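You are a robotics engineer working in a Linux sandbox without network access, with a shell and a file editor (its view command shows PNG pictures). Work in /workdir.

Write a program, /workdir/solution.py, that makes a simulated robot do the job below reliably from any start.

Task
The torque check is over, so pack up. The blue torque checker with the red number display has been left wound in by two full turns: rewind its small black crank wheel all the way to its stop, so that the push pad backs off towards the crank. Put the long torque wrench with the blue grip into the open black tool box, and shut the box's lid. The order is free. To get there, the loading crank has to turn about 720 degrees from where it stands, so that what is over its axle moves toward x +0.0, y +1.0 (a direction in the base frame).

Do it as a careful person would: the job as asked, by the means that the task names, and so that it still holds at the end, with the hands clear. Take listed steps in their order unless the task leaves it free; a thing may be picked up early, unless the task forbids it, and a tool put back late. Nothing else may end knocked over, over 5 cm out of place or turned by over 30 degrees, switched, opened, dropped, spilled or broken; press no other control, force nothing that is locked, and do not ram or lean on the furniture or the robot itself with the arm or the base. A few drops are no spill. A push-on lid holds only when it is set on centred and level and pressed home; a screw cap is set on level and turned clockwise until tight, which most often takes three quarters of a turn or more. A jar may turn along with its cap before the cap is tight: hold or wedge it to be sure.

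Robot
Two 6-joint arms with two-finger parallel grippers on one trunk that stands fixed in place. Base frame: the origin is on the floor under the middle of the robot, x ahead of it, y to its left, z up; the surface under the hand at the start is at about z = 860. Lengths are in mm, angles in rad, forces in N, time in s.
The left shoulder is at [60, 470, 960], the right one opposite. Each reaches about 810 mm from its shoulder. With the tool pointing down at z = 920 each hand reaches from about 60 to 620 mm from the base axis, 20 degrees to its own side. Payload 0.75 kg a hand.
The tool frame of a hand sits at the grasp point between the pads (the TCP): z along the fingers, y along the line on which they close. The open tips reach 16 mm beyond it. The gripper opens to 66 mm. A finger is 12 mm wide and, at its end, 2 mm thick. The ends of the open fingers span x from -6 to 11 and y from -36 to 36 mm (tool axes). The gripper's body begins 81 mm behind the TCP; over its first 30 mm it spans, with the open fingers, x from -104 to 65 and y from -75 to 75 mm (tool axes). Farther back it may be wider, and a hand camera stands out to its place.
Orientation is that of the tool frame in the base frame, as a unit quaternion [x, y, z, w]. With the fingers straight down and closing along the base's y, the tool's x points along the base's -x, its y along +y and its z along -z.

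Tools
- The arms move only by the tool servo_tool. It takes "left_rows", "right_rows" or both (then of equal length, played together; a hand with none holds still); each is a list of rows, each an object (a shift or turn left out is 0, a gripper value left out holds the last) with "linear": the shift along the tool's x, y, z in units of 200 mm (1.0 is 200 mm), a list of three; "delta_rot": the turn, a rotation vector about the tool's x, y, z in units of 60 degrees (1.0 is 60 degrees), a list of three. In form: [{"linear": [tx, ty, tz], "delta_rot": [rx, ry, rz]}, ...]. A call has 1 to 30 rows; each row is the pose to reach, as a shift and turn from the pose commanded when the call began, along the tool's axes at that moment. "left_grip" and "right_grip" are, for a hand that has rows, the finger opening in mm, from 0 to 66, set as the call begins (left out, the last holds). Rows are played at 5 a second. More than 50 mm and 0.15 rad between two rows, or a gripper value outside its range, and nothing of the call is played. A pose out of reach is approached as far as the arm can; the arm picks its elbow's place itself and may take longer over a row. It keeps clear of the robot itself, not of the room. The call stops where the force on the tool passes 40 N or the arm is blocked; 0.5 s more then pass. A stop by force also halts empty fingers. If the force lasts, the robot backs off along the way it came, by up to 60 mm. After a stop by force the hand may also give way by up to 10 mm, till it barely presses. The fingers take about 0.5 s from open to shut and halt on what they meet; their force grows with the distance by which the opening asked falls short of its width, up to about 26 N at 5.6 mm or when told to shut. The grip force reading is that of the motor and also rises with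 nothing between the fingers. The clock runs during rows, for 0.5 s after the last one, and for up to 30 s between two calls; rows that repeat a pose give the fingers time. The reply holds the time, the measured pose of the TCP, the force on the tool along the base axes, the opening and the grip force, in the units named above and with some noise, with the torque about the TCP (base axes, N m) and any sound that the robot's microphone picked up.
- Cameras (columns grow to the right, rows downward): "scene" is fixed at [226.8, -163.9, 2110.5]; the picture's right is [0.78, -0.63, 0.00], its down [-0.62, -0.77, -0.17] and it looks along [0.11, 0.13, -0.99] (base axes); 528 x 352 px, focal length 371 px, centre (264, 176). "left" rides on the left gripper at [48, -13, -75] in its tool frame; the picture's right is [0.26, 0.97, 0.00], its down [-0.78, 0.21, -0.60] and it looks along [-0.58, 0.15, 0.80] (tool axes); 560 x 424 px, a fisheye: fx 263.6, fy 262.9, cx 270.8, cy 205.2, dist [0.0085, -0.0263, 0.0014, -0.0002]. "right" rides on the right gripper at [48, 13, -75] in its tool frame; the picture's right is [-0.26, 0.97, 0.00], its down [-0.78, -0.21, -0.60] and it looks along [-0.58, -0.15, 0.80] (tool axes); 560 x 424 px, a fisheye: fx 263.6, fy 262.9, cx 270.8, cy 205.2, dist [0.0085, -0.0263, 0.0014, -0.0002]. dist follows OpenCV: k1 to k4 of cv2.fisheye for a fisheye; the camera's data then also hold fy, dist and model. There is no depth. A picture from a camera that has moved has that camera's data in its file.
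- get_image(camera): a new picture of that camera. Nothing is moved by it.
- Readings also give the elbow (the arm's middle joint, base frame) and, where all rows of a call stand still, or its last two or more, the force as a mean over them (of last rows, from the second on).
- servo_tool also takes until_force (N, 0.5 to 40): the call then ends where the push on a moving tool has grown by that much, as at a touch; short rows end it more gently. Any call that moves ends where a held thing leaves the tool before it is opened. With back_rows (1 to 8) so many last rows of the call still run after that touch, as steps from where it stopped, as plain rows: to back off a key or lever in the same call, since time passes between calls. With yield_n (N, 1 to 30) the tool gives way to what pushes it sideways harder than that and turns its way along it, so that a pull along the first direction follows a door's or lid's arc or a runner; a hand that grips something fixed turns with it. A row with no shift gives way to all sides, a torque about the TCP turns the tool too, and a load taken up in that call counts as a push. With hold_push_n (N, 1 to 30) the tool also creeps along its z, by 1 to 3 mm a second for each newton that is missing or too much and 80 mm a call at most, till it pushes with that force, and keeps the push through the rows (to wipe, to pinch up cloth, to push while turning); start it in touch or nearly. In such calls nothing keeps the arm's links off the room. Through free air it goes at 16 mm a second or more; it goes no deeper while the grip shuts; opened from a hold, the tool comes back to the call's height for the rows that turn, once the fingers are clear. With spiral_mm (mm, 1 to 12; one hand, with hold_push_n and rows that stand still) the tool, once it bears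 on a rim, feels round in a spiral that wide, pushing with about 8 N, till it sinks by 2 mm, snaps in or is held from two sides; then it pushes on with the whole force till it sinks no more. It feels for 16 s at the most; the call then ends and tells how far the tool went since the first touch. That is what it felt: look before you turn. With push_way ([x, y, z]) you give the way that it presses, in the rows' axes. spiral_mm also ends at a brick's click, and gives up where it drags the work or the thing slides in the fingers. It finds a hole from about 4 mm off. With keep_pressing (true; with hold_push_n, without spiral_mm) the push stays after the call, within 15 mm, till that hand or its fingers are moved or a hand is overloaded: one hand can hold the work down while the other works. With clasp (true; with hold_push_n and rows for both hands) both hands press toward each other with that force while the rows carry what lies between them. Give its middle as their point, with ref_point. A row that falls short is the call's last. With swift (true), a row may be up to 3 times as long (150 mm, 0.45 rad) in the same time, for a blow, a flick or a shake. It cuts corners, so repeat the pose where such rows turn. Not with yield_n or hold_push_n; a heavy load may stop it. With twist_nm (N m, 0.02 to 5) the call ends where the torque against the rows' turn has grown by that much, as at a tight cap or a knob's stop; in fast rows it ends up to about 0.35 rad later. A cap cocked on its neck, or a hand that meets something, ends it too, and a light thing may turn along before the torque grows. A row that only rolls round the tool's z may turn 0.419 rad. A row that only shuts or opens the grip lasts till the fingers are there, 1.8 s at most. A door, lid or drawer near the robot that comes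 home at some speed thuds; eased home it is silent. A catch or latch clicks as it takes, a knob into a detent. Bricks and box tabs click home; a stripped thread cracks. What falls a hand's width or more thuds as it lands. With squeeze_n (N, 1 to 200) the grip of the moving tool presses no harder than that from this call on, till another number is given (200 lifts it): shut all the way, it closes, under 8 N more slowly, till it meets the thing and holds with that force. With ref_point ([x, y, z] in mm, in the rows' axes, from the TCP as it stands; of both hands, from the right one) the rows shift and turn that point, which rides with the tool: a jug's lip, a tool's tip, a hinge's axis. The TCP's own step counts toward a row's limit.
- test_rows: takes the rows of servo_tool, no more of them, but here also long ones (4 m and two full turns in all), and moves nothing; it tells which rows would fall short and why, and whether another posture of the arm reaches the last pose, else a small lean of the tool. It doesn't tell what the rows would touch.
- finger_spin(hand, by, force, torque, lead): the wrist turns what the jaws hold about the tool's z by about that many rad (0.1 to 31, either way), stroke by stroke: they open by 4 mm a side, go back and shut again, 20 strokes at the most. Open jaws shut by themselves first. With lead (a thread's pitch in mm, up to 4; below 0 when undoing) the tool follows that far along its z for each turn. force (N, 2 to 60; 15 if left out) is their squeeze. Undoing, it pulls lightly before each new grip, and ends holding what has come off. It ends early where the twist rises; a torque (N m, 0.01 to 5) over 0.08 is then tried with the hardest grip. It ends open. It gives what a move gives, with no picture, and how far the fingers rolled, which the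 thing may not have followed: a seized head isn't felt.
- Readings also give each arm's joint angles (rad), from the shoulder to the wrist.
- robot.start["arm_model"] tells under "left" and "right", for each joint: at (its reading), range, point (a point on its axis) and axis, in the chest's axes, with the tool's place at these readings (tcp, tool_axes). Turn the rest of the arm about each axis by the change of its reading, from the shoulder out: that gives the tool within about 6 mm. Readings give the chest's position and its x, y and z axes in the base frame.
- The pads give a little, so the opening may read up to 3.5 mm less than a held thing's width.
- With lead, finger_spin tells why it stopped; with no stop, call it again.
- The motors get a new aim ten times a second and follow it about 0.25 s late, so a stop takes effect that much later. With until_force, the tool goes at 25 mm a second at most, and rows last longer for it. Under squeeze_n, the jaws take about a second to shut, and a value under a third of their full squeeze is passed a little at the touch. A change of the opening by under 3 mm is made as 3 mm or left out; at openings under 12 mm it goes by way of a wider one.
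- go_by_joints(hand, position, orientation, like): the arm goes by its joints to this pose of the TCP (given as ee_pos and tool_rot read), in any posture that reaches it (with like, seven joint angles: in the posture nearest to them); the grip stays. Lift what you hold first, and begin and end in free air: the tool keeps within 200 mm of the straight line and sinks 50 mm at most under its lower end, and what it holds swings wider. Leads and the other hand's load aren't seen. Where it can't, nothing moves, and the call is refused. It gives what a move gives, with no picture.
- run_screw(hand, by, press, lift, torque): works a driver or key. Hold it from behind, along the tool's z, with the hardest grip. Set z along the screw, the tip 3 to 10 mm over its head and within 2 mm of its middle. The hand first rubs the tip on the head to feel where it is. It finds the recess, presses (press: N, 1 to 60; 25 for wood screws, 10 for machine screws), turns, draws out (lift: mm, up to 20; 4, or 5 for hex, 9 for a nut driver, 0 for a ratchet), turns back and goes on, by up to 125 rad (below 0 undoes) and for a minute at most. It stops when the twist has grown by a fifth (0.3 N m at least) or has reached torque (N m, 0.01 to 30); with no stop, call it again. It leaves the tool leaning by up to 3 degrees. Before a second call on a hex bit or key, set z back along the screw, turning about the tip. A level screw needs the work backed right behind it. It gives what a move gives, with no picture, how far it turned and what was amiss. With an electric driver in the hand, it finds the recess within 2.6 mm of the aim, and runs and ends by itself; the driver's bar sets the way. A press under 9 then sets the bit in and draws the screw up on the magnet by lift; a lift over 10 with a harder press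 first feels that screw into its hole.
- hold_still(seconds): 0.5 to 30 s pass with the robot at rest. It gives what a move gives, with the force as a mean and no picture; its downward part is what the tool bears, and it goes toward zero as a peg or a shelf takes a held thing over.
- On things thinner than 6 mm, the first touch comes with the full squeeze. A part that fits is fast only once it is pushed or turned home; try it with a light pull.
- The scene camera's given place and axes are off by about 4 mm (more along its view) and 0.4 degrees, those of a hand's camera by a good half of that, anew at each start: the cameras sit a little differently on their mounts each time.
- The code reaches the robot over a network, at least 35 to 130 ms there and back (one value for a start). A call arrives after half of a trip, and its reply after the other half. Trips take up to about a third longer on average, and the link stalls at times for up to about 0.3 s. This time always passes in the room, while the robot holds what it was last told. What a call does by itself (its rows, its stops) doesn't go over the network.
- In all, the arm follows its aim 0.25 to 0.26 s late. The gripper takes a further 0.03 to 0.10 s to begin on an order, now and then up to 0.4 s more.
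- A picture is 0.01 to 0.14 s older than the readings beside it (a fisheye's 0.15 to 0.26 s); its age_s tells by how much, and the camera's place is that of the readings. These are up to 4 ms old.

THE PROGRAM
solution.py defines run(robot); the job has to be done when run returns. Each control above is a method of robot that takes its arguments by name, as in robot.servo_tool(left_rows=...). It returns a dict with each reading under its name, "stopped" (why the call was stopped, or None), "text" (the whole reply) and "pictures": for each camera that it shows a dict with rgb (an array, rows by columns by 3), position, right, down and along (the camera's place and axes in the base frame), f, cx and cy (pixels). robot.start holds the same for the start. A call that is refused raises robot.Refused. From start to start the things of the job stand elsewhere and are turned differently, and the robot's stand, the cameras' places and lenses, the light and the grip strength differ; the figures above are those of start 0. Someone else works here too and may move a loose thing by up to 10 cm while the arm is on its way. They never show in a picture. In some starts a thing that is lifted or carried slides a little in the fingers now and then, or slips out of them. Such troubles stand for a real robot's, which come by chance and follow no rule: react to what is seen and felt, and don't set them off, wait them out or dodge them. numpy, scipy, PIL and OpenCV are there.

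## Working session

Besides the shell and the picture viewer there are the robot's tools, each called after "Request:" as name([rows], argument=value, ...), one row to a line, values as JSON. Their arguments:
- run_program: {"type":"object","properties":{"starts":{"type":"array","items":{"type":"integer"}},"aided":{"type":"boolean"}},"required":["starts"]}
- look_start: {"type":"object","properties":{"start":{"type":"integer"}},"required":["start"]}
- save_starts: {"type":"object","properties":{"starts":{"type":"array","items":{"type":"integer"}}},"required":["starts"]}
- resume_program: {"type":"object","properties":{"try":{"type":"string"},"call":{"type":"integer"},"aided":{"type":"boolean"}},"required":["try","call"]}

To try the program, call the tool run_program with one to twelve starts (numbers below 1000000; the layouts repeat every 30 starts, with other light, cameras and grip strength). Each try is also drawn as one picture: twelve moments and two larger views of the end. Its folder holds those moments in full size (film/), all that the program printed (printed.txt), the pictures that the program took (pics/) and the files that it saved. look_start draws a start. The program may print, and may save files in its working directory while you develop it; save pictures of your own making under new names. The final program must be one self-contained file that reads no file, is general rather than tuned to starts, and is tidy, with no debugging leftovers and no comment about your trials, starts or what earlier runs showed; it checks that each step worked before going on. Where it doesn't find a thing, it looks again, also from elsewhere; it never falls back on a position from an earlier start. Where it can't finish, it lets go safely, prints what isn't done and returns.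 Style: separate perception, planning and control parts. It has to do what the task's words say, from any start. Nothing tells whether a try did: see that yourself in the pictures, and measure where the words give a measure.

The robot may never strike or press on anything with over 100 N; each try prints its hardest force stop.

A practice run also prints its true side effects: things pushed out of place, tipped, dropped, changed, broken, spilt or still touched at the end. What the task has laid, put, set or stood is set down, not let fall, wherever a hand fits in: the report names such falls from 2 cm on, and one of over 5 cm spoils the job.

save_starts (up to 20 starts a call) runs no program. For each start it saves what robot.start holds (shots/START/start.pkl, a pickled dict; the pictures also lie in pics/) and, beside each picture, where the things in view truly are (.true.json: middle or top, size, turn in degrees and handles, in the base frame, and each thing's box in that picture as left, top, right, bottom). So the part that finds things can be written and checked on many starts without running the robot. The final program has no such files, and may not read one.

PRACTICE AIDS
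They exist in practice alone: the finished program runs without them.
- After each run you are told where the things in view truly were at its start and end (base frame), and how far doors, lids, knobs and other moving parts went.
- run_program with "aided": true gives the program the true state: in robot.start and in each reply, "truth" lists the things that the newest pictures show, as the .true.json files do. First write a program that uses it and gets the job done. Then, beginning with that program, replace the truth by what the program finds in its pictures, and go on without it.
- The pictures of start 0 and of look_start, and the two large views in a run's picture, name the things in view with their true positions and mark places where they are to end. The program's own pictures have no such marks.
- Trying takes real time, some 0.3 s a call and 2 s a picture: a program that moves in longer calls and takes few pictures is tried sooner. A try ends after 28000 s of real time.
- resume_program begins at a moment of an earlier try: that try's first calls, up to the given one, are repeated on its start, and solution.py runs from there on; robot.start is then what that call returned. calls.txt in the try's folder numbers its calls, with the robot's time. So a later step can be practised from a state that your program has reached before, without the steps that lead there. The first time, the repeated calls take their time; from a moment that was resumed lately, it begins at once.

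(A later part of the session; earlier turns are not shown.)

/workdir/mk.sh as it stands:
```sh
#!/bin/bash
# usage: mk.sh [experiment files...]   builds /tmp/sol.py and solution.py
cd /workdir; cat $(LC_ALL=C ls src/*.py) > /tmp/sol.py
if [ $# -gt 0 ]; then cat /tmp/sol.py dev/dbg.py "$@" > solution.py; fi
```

```bash
cd /workdir && cat src/d_planning.py src/e_plan_jobs.py; ./mk.sh dev/none.py; cat lg.py
```

```text
# ======================================================================================
# Planning
# ======================================================================================

class Kinematics:
    """An arm's six joints: waist, shoulder, elbow, forearm roll, wrist bend, tool roll.

    Only postures with the elbow up and a positive wrist bend are used, so a pose has one solution.
    """
    TOOL = np.column_stack([-Z, Y, X])
    LEAST_BEND = 0.2

    def __init__(self, model, chest):
        shoulder, elbow, wrist = (np.array(model["point"][i]) for i in (1, 3, 5))
        self.shoulder = shoulder + chest
        self.upper, self.fore = np.linalg.norm(elbow - shoulder), np.linalg.norm(wrist - elbow)
        self.hand = np.linalg.norm(model["tcp"] - wrist)
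        self.crook = np.arctan2((elbow - shoulder)[0], (elbow - shoulder)[2]) - model["at"][1]
        self.low, self.high = np.array(model["range"])[[0, 1, 3, 4, 5, 6]].T
        self.low[4] = self.LEAST_BEND

    def links(self, q):
        """Elbow position(s) and tool pose(s) for joint angles (..., 6)."""
        waist = turn(Z, q[..., 0])
        elbow = self.shoulder + (waist @ turn(Y, q[..., 1] + self.crook))[..., 2] * self.upper
        forearm = waist @ turn(Y, q[..., 1] + q[..., 2] - np.pi / 2)
        hand = forearm @ turn(X, q[..., 3]) @ turn(Y, q[..., 4]) @ turn(X, q[..., 5])
        return elbow, frame(elbow + forearm[..., 0] * self.fore + hand[..., 0] * self.hand, hand @ self.TOOL)

    def pose(self, q):
        return self.links(q)[1]

    def joints(self, pose):
        """Joint angles for tool pose(s); the arm is stretched out towards what it cannot reach."""
        wrist = pose[..., :3, 3] - pose[..., :3, 2] * self.hand - self.shoulder
        out, up = np.hypot(wrist[..., 0], wrist[..., 1]), wrist[..., 2]
        span = np.hypot(out, up)
        waist = np.arctan2(wrist[..., 1], wrist[..., 0])
        spread = (self.upper ** 2 + span ** 2 - self.fore ** 2) / (2 * self.upper * span)
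        lean = np.arctan2(out, up) - np.arccos(np.clip(spread, -1, 1))
        dip = -np.arctan2(up - self.upper * np.cos(lean), out - self.upper * np.sin(lean))
        m = np.swapaxes(turn(Z, waist) @ turn(Y, dip), -1, -2) @ pose[..., :3, :3] @ self.TOOL.T
        return np.stack([waist, lean - self.crook, dip - lean + self.crook + np.pi / 2,
                         np.arctan2(m[..., 1, 0], -m[..., 2, 0]), np.arccos(np.clip(m[..., 0, 0], -1, 1)),
                         np.arctan2(m[..., 0, 1], m[..., 0, 2])], -1)

    def elbow_bend(self, q):
        return q[..., 2] - self.crook

    def slack(self, q):
        """How far the joints are from their limits, and the elbow from being straight."""
        to_limits = np.minimum(q - self.low, self.high - q).min(-1)
        return np.minimum(to_limits, 0.5 * (self.elbow_bend(q) - 0.35))


TIP = 16.0


BODY_SPHERES = np.array(
    [(x, y, -92, 15) for x in (-8, 10) for y in np.linspace(-61, 61, 6)]
    + [(x, y, z, r) for x, z, r in ((53, -86, 14), (-72, -122, 20), (-96, -116, 20)) for y in (-11, 11)]
    + [(-45, 0, -128, 14), (-5, 0, -120, 28), (0, 0, -157, 35), (0, 0, -197, 38)])


def finger_spheres(opening):
    """Spheres (x, y, z, radius) that cover the fingers, in the tool frame, from the tips back."""
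    finger = (3, 2, 12, 4), (5, 4, 5, 5), (7, 7, -3, 7), (11, 12, -20, 9), (15, 16, -38, 12), (17, 18, -58, 12)
    return np.array([(i * x, j * (opening / 2 + y), z, r) for x, y, z, r in finger for i in (-1, 1) for j in (-1, 1)])


def hand_spheres(opening, tips):
    fingers = finger_spheres(opening)
    return np.vstack([fingers if tips else fingers[-8:], BODY_SPHERES])


def wrench_spheres(in_hand):
    """Spheres that cover a wrench whose pose in the tool frame is `in_hand`."""
    points = carry(in_hand, np.outer(np.linspace(-152, 152, 11), X))
    return np.column_stack([points, np.full(len(points), 16.0)])


def arm_spheres(kin, q, hand):
    """Centres (..., n, 3) and radii of the spheres that cover an arm with its hand."""
    elbow, tool = kin.links(q)
    wrist = tool[..., :3, 3] - tool[..., :3, 2] * kin.hand
    fore, upper = np.linspace(0.13, 1, 8)[:, None], np.linspace(0.15, 0.6, 4)[:, None]
    centres = [carry(tool, hand[:, :3]), wrist[..., None, :] * (1 - fore) + elbow[..., None, :] * fore,
               elbow[..., None, :] * (1 - upper) + kin.shoulder * upper]
    return np.concatenate(centres, -2), np.concatenate([hand[:, 3], [36, 34, 30, 26, 26, 26, 32, 42], [38] * 4])


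def arm_solids(kin, q):
    """A resting arm as an obstacle for the other one."""
    elbow, tool = kin.links(q)
    wrist = tool[:3, 3] - tool[:3, 2] * kin.hand
    solids = blocks(tool, (-115, 65, -75, 75, -235, -75), (-30, 30, -62, 62, -75, TIP))
    for start, end in ((kin.shoulder - 100 * Z, kin.shoulder), (kin.shoulder, elbow), (elbow, wrist)):
        along = Rotation.align_vectors([end - start], [X])[0].as_matrix()
        solids += blocks(frame(start, along), (-35, np.linalg.norm(end - start) + 35, -38, 38, -38, 38))
    return solids


def clearance(kin, q, hand, solids):
    """Least distance between the arm at joint angles (..., 6) and the solids."""
    centres, radii = arm_spheres(kin, q, hand)
    flat = centres.reshape(-1, 3).astype(np.float32)
    least = np.full(len(flat), np.inf, np.float32)
    for pose, half in solids:
        pose = pose.astype(np.float32)
        beyond = np.maximum(np.abs((flat - pose[:3, 3]) @ pose[:3, :3]) - half.astype(np.float32), 0)
        least = np.minimum(least, np.einsum("ij,ij->i", beyond, beyond))
    return (np.sqrt(least).reshape(centres.shape[:-1]) - radii).min(-1)


def room(kin, poses, hand, solids):
    """Rates paths (n, k, 4, 4) by their least clearance, less a charge near the joints' limits.

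    `solids` holds one list of obstacles for each of the k steps. Paths that can't be followed get -inf.
    """
    q = kin.joints(poses)
    slack = kin.slack(q).min(-1)
    usable = (slack > 0.03) & (np.abs(np.diff(q, axis=1)).max((1, 2), initial=0) < 1.0)
    rating = np.full(len(poses), -np.inf)
    if usable.any():
        gaps = np.min([clearance(kin, q[usable, k], hand, around) for k, around in enumerate(solids)], 0)
        rating[usable] = np.minimum(gaps, 28) - 80 * np.maximum(0.22 - slack[usable], 0)
    return rating


SWAY = np.array([1, 1, 1, 0.5, 0.5, 0.4])


def joint_line(start, end, step=0.05):
    return np.linspace(start, end, 2 + int((np.abs(end - start) * SWAY).max() / step))[1:]


def plan_route(kin, start, goal, hand, solids):
    """Joint angles along a way through free air, found by growing random trees from both ends."""
    rng = np.random.default_rng(0)
    ends = np.array([start, goal])
    end_gaps = clearance(kin, ends, hand, solids)
    least_slack = min(0.12, kin.slack(ends).min() - 0.01)

    def free(q, wanted):
        needed = np.minimum(wanted, (end_gaps - 3 + 60 * (np.abs(q[:, None] - ends) * SWAY).max(-1)).min(-1))
        return (clearance(kin, q, hand, solids) >= needed) & (kin.slack(q) >= least_slack)

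    def grow(tree, target, wanted):
        """Extends a tree (a list of ways from its root) towards the target and returns the new way."""
        way = tree[np.argmin(np.linalg.norm((np.array([way[-1] for way in tree]) - target) * SWAY, axis=1))]
        line = joint_line(way[-1], target)
        for q in line[np.cumprod(free(line, wanted)) > 0]:
            way = way + [q]
            tree.append(way)
        return way

    def straightened(way, wanted):
        route, here = [], 0
        while here < len(way) - 1:
            there = next((k for k in range(len(way) - 1, here + 1, -1)
                          if free(joint_line(way[here], way[k]), wanted).all()), here + 1)
            route += list(joint_line(way[here], way[there]))
            here = there
        return route

    for wanted in (35, 22, 10):
        between = kin.pose(start + rng.uniform(-0.1, 1.1, (600, 1)) * (goal - start))
        spread = np.linspace(0.3, 1.3, 600)[:, None]
        targets = kin.joints(frame(between[:, :3, 3] + spread * rng.normal((-30, 0, 40), (110, 110, 70), (600, 3)),
                                   spin(spread * rng.normal(0, (0.2, 0.2, 0.6), (600, 3))) @ between[:, :3, :3]))
        trees = [[start]], [[goal]]
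        for k, target in enumerate([goal, *targets[free(targets, wanted)]]):
            one = grow(trees[k % 2], target, wanted)
            other = grow(trees[1 - k % 2], one[-1], wanted)
            if np.allclose(one[-1], other[-1]):
                way = (one + other[::-1])[::1 if k % 2 == 0 else -1]
                back = straightened([start, *straightened(way, wanted)][::-1], wanted)
                return np.array([goal, *back][-2::-1])
    raise Trouble("there is no free way for the arm")




# ---- the wrench ----------------------------------------------------------------------

PICK_OPENING, DROP_OPENING = 50.0, 30.0
LOOK_HEIGHT, CLOSE_LOOK_HEIGHT, OVER_RIM = 110.0, 55.0, 45.0


def wrench_grasp(flip, pitch, roll, along=Wrench.BALANCE):
    """Tool pose(s) in the frame of a lying wrench, the fingers across it."""
    rotation = turn(X, roll) @ turn(Y, pitch) @ turn(Z, flip) @ POINTING_DOWN
    return frame(np.multiply.outer(along, X) - rotation[..., 2] * (TIP - 12), rotation)


def awkwardness(pitch, roll):
    return 9 * np.abs(pitch) + 12 * np.abs(roll) + 12 * roll ** 2


def rising(poses, heights):
    """Paths (n, k, 4, 4) that go straight up from the poses."""
    return shifted(poses[:, None], np.outer(heights, Z))


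def unrolled(in_hand):
    """The held wrench's pose in the tool frame, rolled about its shaft so that the hand is above it."""
    shaft = unit(in_hand[:3, 0] * (1, 0, 1))
    upright = np.column_stack([shaft, Y, np.cross(shaft, Y)])
    return frame(in_hand[:3, 3], upright if upright[2, 2] < 0 else upright * (1, -1, -1))


def plan_placing(kin, box, in_hand, solids, start):
    """The rating and the tool's path of the best way to lower a held wrench to the box's floor.

    It comes in tipped and levels out inside, which leaves more room at its ends and shortens the reach.
    """
    end, nearer, across, roll, tip = lattice((0, np.pi), (0, 10), (-24, -12, 0, 12, 24), rad([-12, -6, 0, 6, 12]),
                                             rad([-30, -22, -14, 14, 22, 30])).T
    rest, half = box.FLOOR + Wrench.RADIUS, Wrench.HALF_LENGTH
    low_end_inset, low_end_height, part = np.array([(22, box.RIM + OVER_RIM, 1), (22, box.RIM - 25, 1), (8, rest + 45, 0.8),
                                                    (0, rest + 30, 0.3), (0, rest + 25, 0), (0, rest, 0)]).T
    tips = np.outer(tip, part)
    along = np.sign(tip)[:, None] * (nearer[:, None] + half - low_end_inset - half * np.cos(tips))
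    middles = np.broadcast_arrays(along, across[:, None], low_end_height + half * np.abs(np.sin(tips)))
    attitudes = turn(Y, tips) @ (turn(Z, end) @ turn(X, roll))[:, None]
    paths = box.pose @ frame(np.stack(middles, -1), attitudes) @ np.linalg.inv(unrolled(in_hand))
    rating = room(kin, paths, hand_spheres(DROP_OPENING, tips=False), [solids] * len(part))
    rating -= 0.3 * nearer + 0.05 * np.abs(across) + 8 * np.abs(roll) + 10 * (np.abs(tip) - rad(14))
    rating -= 0.7 * np.abs(kin.joints(paths[:, 0]) - start)[:, 3:].sum(-1)
    return rating.max(), paths[np.argmax(rating)]


def rated_grasps(kin, wrench, solids):
    """The arm's grasps of a lying wrench, each as (rating, tool pose in the wrench's frame, joints when lifted)."""
    rolls, hand = rad(np.arange(-40, 41, 5)), hand_spheres(PICK_OPENING, tips=False)
    for flip, pitch in lattice((0, np.pi), rad(np.arange(-40, 41, 8))):
        grasps = wrench_grasp(flip, pitch, rolls)
        paths = rising(wrench.pose @ grasps, (0, 40, LOOK_HEIGHT))
        rating = room(kin, paths, hand, [solids] * 3) - awkwardness(pitch, rolls)
        best = np.argmax(rating)
        if rating[best] > -18:
            lifted = kin.joints(paths[best, -1])
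            yield rating[best] - 0.7 * abs(lifted[5]) - 0.5 * flip, grasps[best], lifted


def plan_pick(kins, wrench, box, solids):
    """The rating, arm and grasp that best suit taking the wrench from where it lies to the box."""
    plans = [(-np.inf, None, None)]
    for side, kin in kins.items():
        for picking, grasp, lifted in rated_grasps(kin, wrench, solids[side]):
            placing, _ = plan_placing(kin, box, np.linalg.inv(grasp), solids[side], lifted)
            plans.append((0.6 * min(picking, placing) + 0.2 * (picking + placing), side, grasp))
    return max(plans, key=lambda plan: plan[0])


def plan_sliding(kins, wrench, box, solids, shifts):
    """The rating, arm, and grasp and shift that best slide the wrench out of a tight spot, to be picked up there."""
    along, flip, pitch, roll = lattice((-120, -80, -40, 0, 40, 90, 140), (0, np.pi), rad(np.arange(-40, 41, 20)),
                                       rad(np.arange(-36, 37, 9))).T
    grasps, hand = wrench_grasp(flip, pitch, roll, along), hand_spheres(PICK_OPENING, tips=False)
    plans = [(-np.inf, None, None)]
    for shift in shifts:
        later = plan_pick(kins, Wrench(shifted(wrench.pose, shift)), box, solids)[0]
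        holds = wrench.pose @ grasps
        paths = np.concatenate([rising(holds, (LOOK_HEIGHT, 40, 0)), rising(shifted(holds, shift), (0, 60))], 1)
        for side, kin in kins.items():
            sliding = room(kin, paths, hand, [solids[side]] * 5) - awkwardness(pitch, roll) - 0.03 * np.abs(along)
            rating = 0.6 * min(sliding.max(), later) + 0.2 * (sliding.max() + later)
            plans.append((rating, side, (grasps[np.argmax(sliding)], shift)))
    return max(plans, key=lambda plan: plan[0])


# ---- the lid -------------------------------------------------------------------------

LID_GAP, LID_TIPPED = 30.0, rad(48)


def resting_on_lid(spots, rotations):
    """Tool poses in the lid's frame at which the shut fingers, turned as given, bear on its top at the spots."""
    poses = frame(spots - TIP * rotations[..., 2], rotations)
    fingers = finger_spheres(0)
    x, y, z = np.moveaxis(carry(poses, fingers[:, :3]), -1, 0)
    beside = np.maximum(np.maximum(Box.LID_FRONT - y, np.abs(x) - Box.HALF_LENGTH), 0)
    below = np.where(beside < fingers[:, 3], np.sqrt(np.abs(fingers[:, 3] ** 2 - beside ** 2)) - z, -np.inf)
    return shifted(poses, (Box.LID_TOP + below.max(-1))[..., None] * Z)


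def hand_attitudes(tilts):
    """Rotations of a hand that is tilted from pointing down, to all sides and rolled all ways, and their tilts."""
    tilt, bearing, roll = lattice(rad(tilts), rad(np.arange(0, 360, 20)), rad(np.arange(0, 360, 45))).T
    return turn(Z, bearing) @ turn(Y, tilt) @ turn(Z, roll - bearing) @ POINTING_DOWN, tilt


def lid_stroke(box, spot, rotations, angles):
    """Paths that start clear of the lid and bear on a spot of its top at each angle; the hand keeps its attitude."""
    lids = box.lid_pose(angles)
    holds = resting_on_lid(spot, np.swapaxes(lids[:, :3, :3], 1, 2) @ rotations[:, None])
    return np.concatenate([lids[0] @ shifted(holds[:, :1], LID_GAP * Z), lids @ holds], 1)


def plan_tipping(kins, joints, box, solids):
    """The rating, arm and path that best tip the lid forward from behind, till its weight takes it down."""
    angles = np.linspace(box.lid, min(box.lid - 0.2, LID_TIPPED), 6)
    rotations, tilt = hand_attitudes(np.arange(0, 121, 15))
    swept = [replace(box, lid=angle).solids()[Box.BODY_SOLIDS:] for angle in np.linspace(0, angles[-1], 5)]
    plans = []
    for side, kin in kins.items():
        around = [solids[side] + replace(box, lid=angle).solids() + (sum(swept, []) if angle < Box.FALLS_FROM else [])
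                  for angle in (box.lid, *angles)]
        for along, radius in lattice((-160, -110, 0, 110, 160), (150, 170)):
            paths = lid_stroke(box, np.array([along, -radius, 0]), rotations, angles)
            rating = room(kin, paths, BODY_SPHERES, around) - 3 * tilt - 0.025 * abs(along)
            rating -= 0.7 * np.abs(kin.joints(paths[:, 0]) - joints[side])[:, 3:].sum(-1)
            rating -= 0.06 * np.linalg.norm(np.diff(paths[:, 1:, :3, 3], axis=1), axis=-1).sum(-1)
            plans.append((rating.max(), side, paths[np.argmax(rating)]))
    return max(plans, key=lambda plan: plan[0])


def plan_pressing(kins, joints, box, solids):
    """The rating, arm and path (over the lid, then on it) that best press the lid's front into its catch."""
    rotations, tilt = hand_attitudes(np.arange(0, 61, 10))
    shut, plans = replace(box, lid=0.0), []
    for side, kin in kins.items():
        for along in (-130, -65, 0, 65, 130):
            paths = lid_stroke(shut, np.array([along, Box.LID_FRONT + 30, 0]), rotations, np.zeros(1))
            paths[:, 0, 2, 3] += -Box.LID_FRONT * np.sin(box.lid)
            rating = room(kin, paths, BODY_SPHERES, [solids[side] + shut.solids()] * 2) - 14 * tilt - 0.03 * abs(along)
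            rating -= 0.7 * np.abs(kin.joints(paths[:, 0]) - joints[side])[:, 3:].sum(-1)
            plans.append((rating.max(), side, paths[np.argmax(rating)]))
    return max(plans, key=lambda plan: plan[0])


# ---- the crank -----------------------------------------------------------------------

GRIP_AT, LOOK_DEPTH = -43.0, -75.0


def peg_hold(checker, attitude, angle, depth):
    """Tool pose(s) with the peg `depth` in from the fingertips; `attitude` is the hand's rotation in the checker's frame."""
    inward = unit(attitude[..., 2] * (0, 1, 1))
    return checker.pose @ frame(Checker.peg(angle, GRIP_AT) + inward * (np.asarray(depth) - TIP)[..., None], attitude)


def plan_cranking(kins, checker, solids):
    """The rating, arm and attitude that best take the peg round; leaning keeps the fingertips off the bench."""
    lean, pitch, flip = lattice(rad(np.arange(20, 56, 5)), rad([0, 10, 20, 30]), (0, np.pi)).T
    attitudes = turn(X, -lean) @ turn(Y, -pitch) @ turn(Z, flip) @ POINTING_DOWN
    angles = rad(np.r_[0, np.arange(0, 360, 30)])
    paths = peg_hold(checker, attitudes[:, None], angles, np.r_[LOOK_DEPTH, np.full(12, 20.0)])
    plans = []
    for side, kin in kins.items():
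        hand = np.vstack([BODY_SPHERES, finger_spheres(24)[-4:]])
        rating = room(kin, paths, hand, [solids[side] + checker.solids(with_crank=False)] * len(angles))
        rating -= 25 * np.abs(lean - rad(35)) + 20 * np.abs(pitch - rad(10)) + 3 * flip
        plans.append((rating.max(), side, attitudes[np.argmax(rating)]))
    return max(plans, key=lambda plan: plan[0])
import sys,glob,re
# usage: lg.py RUN [pattern] : compact log; consecutive lines of one step are merged
def show(d,pat=None,full=False):
    L=open(d+'/log.txt').read().split('\n'); out=[]; prev=None; n=0
    for l in L:
        l=l.replace('_run_module_as_main>','').replace('>settle>move','>settle').replace('settle>move','settle'); l=re.sub(r' +',' ',l).replace('[ ','[').replace('. ',' ').replace(' ]',']')
        w=l.split(' ')
        key=w[2] if len(w)>3 and w[0].isdigit() else None
        note=key and re.search('heard|stopped|left the',l)
        if key and key==prev and not full and not note and not last_note: n+=1; out[-1]=l+' x%d'%n
        else: n=1; out.append(l)
        prev=key; last_note=note
    for l in out:
        if not pat or re.search(pat,l): print(l[:210])
if __name__=='__main__':
    full='-f' in sys.argv; a=[x for x in sys.argv if x!='-f']
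    for d in sorted(glob.glob('/workdir/runs/%s_*'%a[1])): print('==',d[14:]); show(d,a[2] if len(a)>2 else None,full)
```

Request:
run_program(starts=[4,5,9,6,7,8], aided=true)

```text
start 4: the program ran to its end; ended at 457 s after 239 calls; force stops 0; side effects: none; picture: runs/013_start4/film.png
truly, at the start (base frame, mm): loading crank middle [558.0, 270.0, 919.0], turned to 720.0 degrees (shut 0.0, open 1080.0); torque wrench middle [472.0, -353.0, 873.0], turned 179.0 degrees; tool box middle [440.0, 9.0, 921.0], turned 91.0 degrees; tool box lid middle [265.0, 6.0, 1077.0], turned to 105.0 degrees (shut 0.0, open 105.0); tool battery middle [600.0, -476.0, 892.0], turned -90.0 degrees
truly, at the end (base frame, mm): loading crank middle [558.0, 270.0, 919.0], turned to 0.0 degrees (shut 0.0, open 1080.0); torque wrench middle [417.0, 10.0, 877.0], turned -89.0 degrees; tool box middle [440.0, 9.0, 922.0], turned 91.0 degrees; tool box lid middle [441.0, 9.0, 1027.0], turned to -0.0 degrees (shut 0.0, open 105.0); tool battery middle [600.0, -476.0, 892.0], turned -90.0 degrees
truly, parts that move: loading crank turns from 0 (shut) to 1080 (open) degrees: 720 at the start, -0 to 720.3 on the way, 0 at the end; tool box lid turns from 0 (shut) to 105 (open) degrees: 105 at the start, -0 to 105 on the way, -0 at the end; battery charger power switch turns from 0 (shut) to 90 (open) degrees: 0 at the start, 0 to 0 on the way, 0 at the end; torque checker push pad slides from 0 (shut) to 26 (open) mm: -0 at the start, -0 to -0 on the way, -0 at the end; torque checker screw nut slides from -1 (shut) to 37 (open) mm: 6 at the start, -0 to 6 on the way, 0 at the end
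Trouble: the peg slipped out of the fingers
Trouble: the peg slipped out of the fingers
All done.

start 5: the program ran to its end; ended at 804 s after 436 calls; force stops 6, the hardest at 40 N; side effects: none; picture: runs/013_start5/film.png
truly, at the start (base frame, mm): loading crank middle [558.0, 420.0, 919.0], turned to 720.0 degrees (shut 0.0, open 1080.0); torque wrench middle [514.0, -233.0, 873.0], turned -168.0 degrees; tool box middle [464.0, 134.0, 921.0], turned -103.0 degrees; tool box lid middle [634.0, 94.0, 1077.0], turned to 105.0 degrees (shut 0.0, open 105.0); tool battery middle [600.0, -341.0, 892.0], turned -90.0 degrees; red rag middle [503.0, -701.0, 861.0], its own corners [[374.0, -638.0, 861.0], [436.0, -825.0, 862.0], [625.0, -763.0, 861.0], [563.0, -576.0, 861.0]], 100% lying open; torque checker push pad middle [674.0, 420.0, 919.0], slid to -0.0 (shut 0.0, open 26.0)
truly, at the end (base frame, mm): loading crank middle [558.0, 424.0, 914.0], turned to 249.2 degrees (shut 0.0, open 1080.0); tool box middle [464.0, 134.0, 922.0], turned -103.0 degrees; tool box lid middle [463.0, 134.0, 1027.0], turned to -0.0 degrees (shut 0.0, open 105.0); tool battery middle [600.0, -341.0, 892.0], turned -90.0 degrees; red rag middle [503.0, -701.0, 861.0], its own corners [[374.0, -638.0, 861.0], [436.0, -825.0, 862.0], [625.0, -763.0, 861.0], [563.0, -576.0, 861.0]], 100% lying open; torque checker push pad middle [658.0, 420.0, 919.0], slid to -0.0 (shut 0.0, open 26.0)
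truly, parts that move: loading crank turns from 0 (shut) to 1080 (open) degrees: 720 at the start, 249.2 to 720 on the way, 249.2 at the end; tool box lid turns from 0 (shut) to 105 (open) degrees: 105 at the start, -0 to 105 on the way, -0 at the end; torque checker push pad slides from 0 (shut) to 26 (open) mm: -0 at the start, -0 to -0 on the way, -0 at the end; thirty millimetre black bolt drawer slides from 0 (shut) to 126 (open) mm: 0 at the start, 0 to 0 on the way, 0 at the end; twelve millimetre black bolt drawer slides from 0 (shut) to 126 (open) mm: 0 at the start, 0 to 0 on the way, 0 at the end; twelve millimetre brass bolt drawer slides from 0 (shut) to 126 (open) mm: 0 at the start, 0 to 0 on the way, 0 at the end; sixteen millimetre brass bolt drawer slides from 0 (shut) to 126 (open) mm: 0 at the start, 0 to 0 on the way, 0 at the end; thirty-five millimetre black bolt drawer slides from 0 (shut) to 126 (open) mm: 0 at the start, 0 to 0 on the way, 0 at the end
Trouble: the wrench is not where it was
Trouble: the peg slipped out of the fingers
Trouble: the peg slipped out of the fingers
Trouble: the peg slipped out of the fingers
Not done: the crank is not wound back to its stop

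start 9: the program ran to its end; ended at 369 s after 184 calls; force stops 0; side effects: none; picture: runs/013_start9/film.png
truly, at the start (base frame, mm): loading crank middle [458.0, 420.0, 919.0], turned to 720.0 degrees (shut 0.0, open 1080.0); torque wrench middle [441.0, -108.0, 873.0], turned 177.0 degrees; tool box middle [383.0, 160.0, 921.0], turned 82.0 degrees; tool box lid middle [210.0, 183.0, 1077.0], turned to 105.0 degrees (shut 0.0, open 105.0); torque checker push pad middle [574.0, 420.0, 919.0], slid to -0.0 (shut 0.0, open 26.0); red rag middle [403.0, -701.0, 861.0], its own corners [[274.0, -638.0, 861.0], [336.0, -825.0, 862.0], [525.0, -763.0, 861.0], [463.0, -576.0, 861.0]], 100% lying open; tool battery middle [500.0, -238.0, 892.0], turned -90.0 degrees
truly, at the end (base frame, mm): loading crank middle [458.0, 420.0, 919.0], turned to 0.0 degrees (shut 0.0, open 1080.0); tool box middle [383.0, 160.0, 922.0], turned 82.0 degrees; tool box lid middle [384.0, 160.0, 1027.0], turned to -0.0 degrees (shut 0.0, open 105.0); torque checker screw nut middle [519.0, 420.0, 919.0], slid to 0.0 (shut -1.0, open 37.0); torque checker push pad middle [550.0, 420.0, 919.0], slid to -0.0 (shut 0.0, open 26.0); red rag middle [403.0, -701.0, 861.0], its own corners [[274.0, -638.0, 861.0], [336.0, -825.0, 862.0], [525.0, -763.0, 861.0], [463.0, -576.0, 861.0]], 100% lying open; tool battery middle [500.0, -238.0, 892.0], turned -90.0 degrees
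truly, parts that move: loading crank turns from 0 (shut) to 1080 (open) degrees: 720 at the start, -0 to 720 on the way, 0 at the end; tool box lid turns from 0 (shut) to 105 (open) degrees: 105 at the start, -0 to 105 on the way, -0 at the end; torque checker push pad slides from 0 (shut) to 26 (open) mm: -0 at the start, -0 to -0 on the way, -0 at the end; battery charger power switch turns from 0 (shut) to 90 (open) degrees: 0 at the start, 0 to 0 on the way, 0 at the end; thirty millimetre black bolt drawer slides from 0 (shut) to 126 (open) mm: 0 at the start, 0 to 0 on the way, 0 at the end; twelve millimetre black bolt drawer slides from 0 (shut) to 126 (open) mm: 0 at the start, 0 to 0 on the way, 0 at the end; twelve millimetre brass bolt drawer slides from 0 (shut) to 126 (open) mm: 0 at the start, 0 to 0 on the way, 0 at the end; torque checker screw nut slides from -1 (shut) to 37 (open) mm: 0 at the start, 0 to 0 on the way, 0 at the end
Trouble: no hand has the room and reach to move the wrench
Trouble: no hand has the room and reach to move the wrench
Trouble: no hand has the room and reach to move the wrench
Trouble: no hand has the room and reach to move the wrench
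Trouble: no hand has the room and reach to move the wrench
Trouble: no hand has the room and reach to move the wrench
All done.

start 6: the program ran to its end; ended at 623 s after 349 calls; force stops 48, the hardest at 40 N; side effects: tool box was pushed out of place; wrench is still touched; picture: runs/013_start6/film.png
truly, at the start (base frame, mm): loading crank middle [508.0, 420.0, 919.0], turned to 720.0 degrees (shut 0.0, open 1080.0); torque wrench middle [480.0, -184.0, 873.0], turned -176.0 degrees; tool box middle [404.0, 151.0, 921.0], turned -101.0 degrees; tool box lid middle [575.0, 118.0, 1077.0], turned to 105.0 degrees (shut 0.0, open 105.0); torque checker push pad middle [624.0, 420.0, 919.0], slid to -0.0 (shut 0.0, open 26.0); red rag middle [453.0, -701.0, 861.0], its own corners [[324.0, -638.0, 861.0], [386.0, -825.0, 862.0], [575.0, -763.0, 861.0], [513.0, -576.0, 861.0]], 100% lying open; tool battery middle [550.0, -281.0, 892.0], turned -90.0 degrees
truly, at the end (base frame, mm): loading crank middle [508.0, 420.0, 919.0], turned to 0.0 degrees (shut 0.0, open 1080.0); torque wrench middle [318.0, -475.0, 1126.0], turned 176.0 degrees; tool box middle [357.0, -380.0, 922.0], turned -118.0 degrees; tool box lid middle [511.0, -462.0, 1077.0], turned to 105.0 degrees (shut 0.0, open 105.0); torque checker screw nut middle [569.0, 420.0, 919.0], slid to 0.0 (shut -1.0, open 37.0); torque checker push pad middle [600.0, 420.0, 919.0], slid to -0.0 (shut 0.0, open 26.0); red rag middle [453.0, -701.0, 861.0], its own corners [[324.0, -638.0, 861.0], [386.0, -825.0, 862.0], [575.0, -763.0, 861.0], [513.0, -576.0, 861.0]], 100% lying open; tool battery middle [556.0, -283.0, 892.0], turned -97.0 degrees
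truly, parts that move: loading crank turns from 0 (shut) to 1080 (open) degrees: 720 at the start, -0 to 720 on the way, 0 at the end; tool box lid turns from 0 (shut) to 105 (open) degrees: 105 at the start, 105 to 105 on the way, 105 at the end; torque checker push pad slides from 0 (shut) to 26 (open) mm: -0 at the start, -0 to -0 on the way, -0 at the end; thirty millimetre black bolt drawer slides from 0 (shut) to 126 (open) mm: 0 at the start, 0 to 0 on the way, 0 at the end; twelve millimetre black bolt drawer slides from 0 (shut) to 126 (open) mm: 0 at the start, 0 to 0 on the way, 0 at the end; twelve millimetre brass bolt drawer slides from 0 (shut) to 126 (open) mm: 0 at the start, 0 to 0 on the way, 0 at the end; battery charger power switch turns from 0 (shut) to 90 (open) degrees: 0 at the start, 0 to 1.1 on the way, 1.1 at the end; thirty millimetre stainless bolt drawer slides from 0 (shut) to 126 (open) mm: 0 at the start, 0 to 0 on the way, 0 at the end
Trouble: the wrench is not where it was
Trouble: the right arm is held back
Trouble: the right arm was stopped: stopped in row 3 (right hand): the force on the tool passed its limit at 40 N (the readings are from after the stop); the commanded pose is now the measured one
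Trouble: the right arm was stopped: stopped in row 3 (right hand): the force on the tool passed its limit at 40 N (the readings are from after the stop); the commanded pose is now the measured one
Trouble: the right arm was stopped: stopped in row 4 (right hand): the force on the tool passed its limit at 40 N (the readings are from after the stop); the commanded pose is now the measured one
Trouble: the right arm was stopped: stopped in row 4 (right hand): the force on the tool passed its limit at 40 N (the readings are from after the stop); the commanded pose is now the measured one
Trouble: the wrench is not to be seen
Trouble: the wrench is not to be seen
Trouble: the wrench is not to be seen
Trouble: the wrench is not to be seen
Trouble: the wrench is not to be seen
Trouble: the peg slipped out of the fingers
Not done: the wrench is not laid in the box; the lid of the box is not shut and latched

start 7: the program ran to its end; ended at 396 s after 208 calls; force stops 3, the hardest at 50 N; side effects: tool box was pushed out of place; picture: runs/013_start7/film.png
truly, at the start (base frame, mm): loading crank middle [508.0, 420.0, 919.0], turned to 720.0 degrees (shut 0.0, open 1080.0); torque wrench middle [465.0, -382.0, 873.0], turned 166.0 degrees; tool box middle [395.0, -60.0, 921.0], turned -97.0 degrees; tool box lid middle [568.0, -81.0, 1077.0], turned to 105.0 degrees (shut 0.0, open 105.0); tool battery middle [550.0, -490.0, 892.0], turned -90.0 degrees; torque checker push pad middle [624.0, 420.0, 919.0], slid to -0.0 (shut 0.0, open 26.0); red rag middle [453.0, -701.0, 861.0], its own corners [[324.0, -638.0, 861.0], [386.0, -825.0, 862.0], [575.0, -763.0, 861.0], [513.0, -576.0, 861.0]], 100% lying open
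truly, at the end (base frame, mm): loading crank middle [508.0, 420.0, 919.0], turned to 0.0 degrees (shut 0.0, open 1080.0); torque wrench middle [464.0, -377.0, 873.0], turned 166.0 degrees; tool box middle [419.0, 173.0, 922.0], turned -92.0 degrees; tool box lid middle [594.0, 167.0, 1077.0], turned to 105.0 degrees (shut 0.0, open 105.0); torque checker screw nut middle [569.0, 420.0, 919.0], slid to 0.0 (shut -1.0, open 37.0); tool battery middle [550.0, -490.0, 892.0], turned -90.0 degrees; torque checker push pad middle [600.0, 420.0, 919.0], slid to -0.0 (shut 0.0, open 26.0); red rag middle [453.0, -701.0, 861.0], its own corners [[324.0, -638.0, 861.0], [386.0, -825.0, 862.0], [575.0, -763.0, 861.0], [513.0, -576.0, 861.0]], 100% lying open
truly, parts that move: loading crank turns from 0 (shut) to 1080 (open) degrees: 720 at the start, -0 to 720.1 on the way, 0 at the end; tool box lid turns from 0 (shut) to 105 (open) degrees: 105 at the start, 105 to 105 on the way, 105 at the end; torque checker push pad slides from 0 (shut) to 26 (open) mm: -0 at the start, -0 to -0 on the way, -0 at the end; thirty millimetre black bolt drawer slides from 0 (shut) to 126 (open) mm: 0 at the start, 0 to 0 on the way, 0 at the end; twelve millimetre black bolt drawer slides from 0 (shut) to 126 (open) mm: 0 at the start, 0 to 0 on the way, 0 at the end; thirty-five millimetre black bolt drawer slides from 0 (shut) to 126 (open) mm: 0 at the start, 0 to 0 on the way, 0 at the end; sixteen millimetre black bolt drawer slides from 0 (shut) to 126 (open) mm: 0 at the start, 0 to 0 on the way, 0 at the end; twelve millimetre brass bolt drawer slides from 0 (shut) to 126 (open) mm: 0 at the start, 0 to 0 on the way, 0 at the end
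Trouble: the right arm was stopped: stopped in row 3 (right hand): the force on the tool passed its limit at 40 N (the readings are from after the stop); the commanded pose is now the measured one
Trouble: no hand has the room and reach to slide the wrench clear
Trouble: no hand has the room and reach to slide the wrench clear
Trouble: no hand has the room and reach to slide the wrench clear
Trouble: no hand has the room and reach to slide the wrench clear
Trouble: no hand has the room and reach to slide the wrench clear
Trouble: no hand has the room and reach to slide the wrench clear
Trouble: no hand has the room and reach to slide the wrench clear
Trouble: no hand has the room and reach to slide the wrench clear
Trouble: no hand has the room and reach to slide the wrench clear
Trouble: the peg slipped out of the fingers
Trouble: the peg slipped out of the fingers
Not done: the wrench is not laid in the box; the lid of the box is not shut and latched

start 8: the program ran to its end; ended at 314 s after 165 calls; force stops 0; side effects: none; picture: runs/013_start8/film.png
truly, at the start (base frame, mm): loading crank middle [558.0, 420.0, 919.0], turned to 720.0 degrees (shut 0.0, open 1080.0); torque wrench middle [536.0, -183.0, 873.0], turned 173.0 degrees; tool box middle [424.0, 110.0, 921.0], turned -88.0 degrees; tool box lid middle [598.0, 115.0, 1077.0], turned to 105.0 degrees (shut 0.0, open 105.0); red rag middle [503.0, -701.0, 861.0], its own corners [[374.0, -638.0, 861.0], [436.0, -825.0, 862.0], [625.0, -763.0, 861.0], [563.0, -576.0, 861.0]], 100% lying open; tool battery middle [600.0, -301.0, 892.0], turned -90.0 degrees; torque checker push pad middle [674.0, 420.0, 919.0], slid to -0.0 (shut 0.0, open 26.0)
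truly, at the end (base frame, mm): loading crank middle [558.0, 420.0, 919.0], turned to 0.0 degrees (shut 0.0, open 1080.0); tool box middle [424.0, 110.0, 922.0], turned -88.0 degrees; tool box lid middle [423.0, 110.0, 1027.0], turned to -0.0 degrees (shut 0.0, open 105.0); torque checker screw nut middle [619.0, 420.0, 919.0], slid to 0.0 (shut -1.0, open 37.0); red rag middle [503.0, -701.0, 861.0], its own corners [[374.0, -638.0, 861.0], [436.0, -825.0, 862.0], [625.0, -763.0, 861.0], [563.0, -576.0, 861.0]], 100% lying open; torque checker push pad middle [650.0, 420.0, 919.0], slid to -0.0 (shut 0.0, open 26.0); tool battery middle [600.0, -301.0, 892.0], turned -90.0 degrees
truly, parts that move: loading crank turns from 0 (shut) to 1080 (open) degrees: 720 at the start, -0 to 720 on the way, 0 at the end; tool box lid turns from 0 (shut) to 105 (open) degrees: 105 at the start, -0 to 105 on the way, -0 at the end; torque checker push pad slides from 0 (shut) to 26 (open) mm: -0 at the start, -0 to -0 on the way, -0 at the end; thirty millimetre black bolt drawer slides from 0 (shut) to 126 (open) mm: 0 at the start, 0 to 0 on the way, 0 at the end; twelve millimetre black bolt drawer slides from 0 (shut) to 126 (open) mm: 0 at the start, 0 to 0 on the way, 0 at the end; twelve millimetre brass bolt drawer slides from 0 (shut) to 126 (open) mm: 0 at the start, 0 to 0 on the way, 0 at the end; thirty millimetre stainless bolt drawer slides from 0 (shut) to 126 (open) mm: 0 at the start, 0 to 0 on the way, 0 at the end; battery charger power switch turns from 0 (shut) to 90 (open) degrees: 0 at the start, 0 to 0 on the way, 0 at the end
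All done.
```

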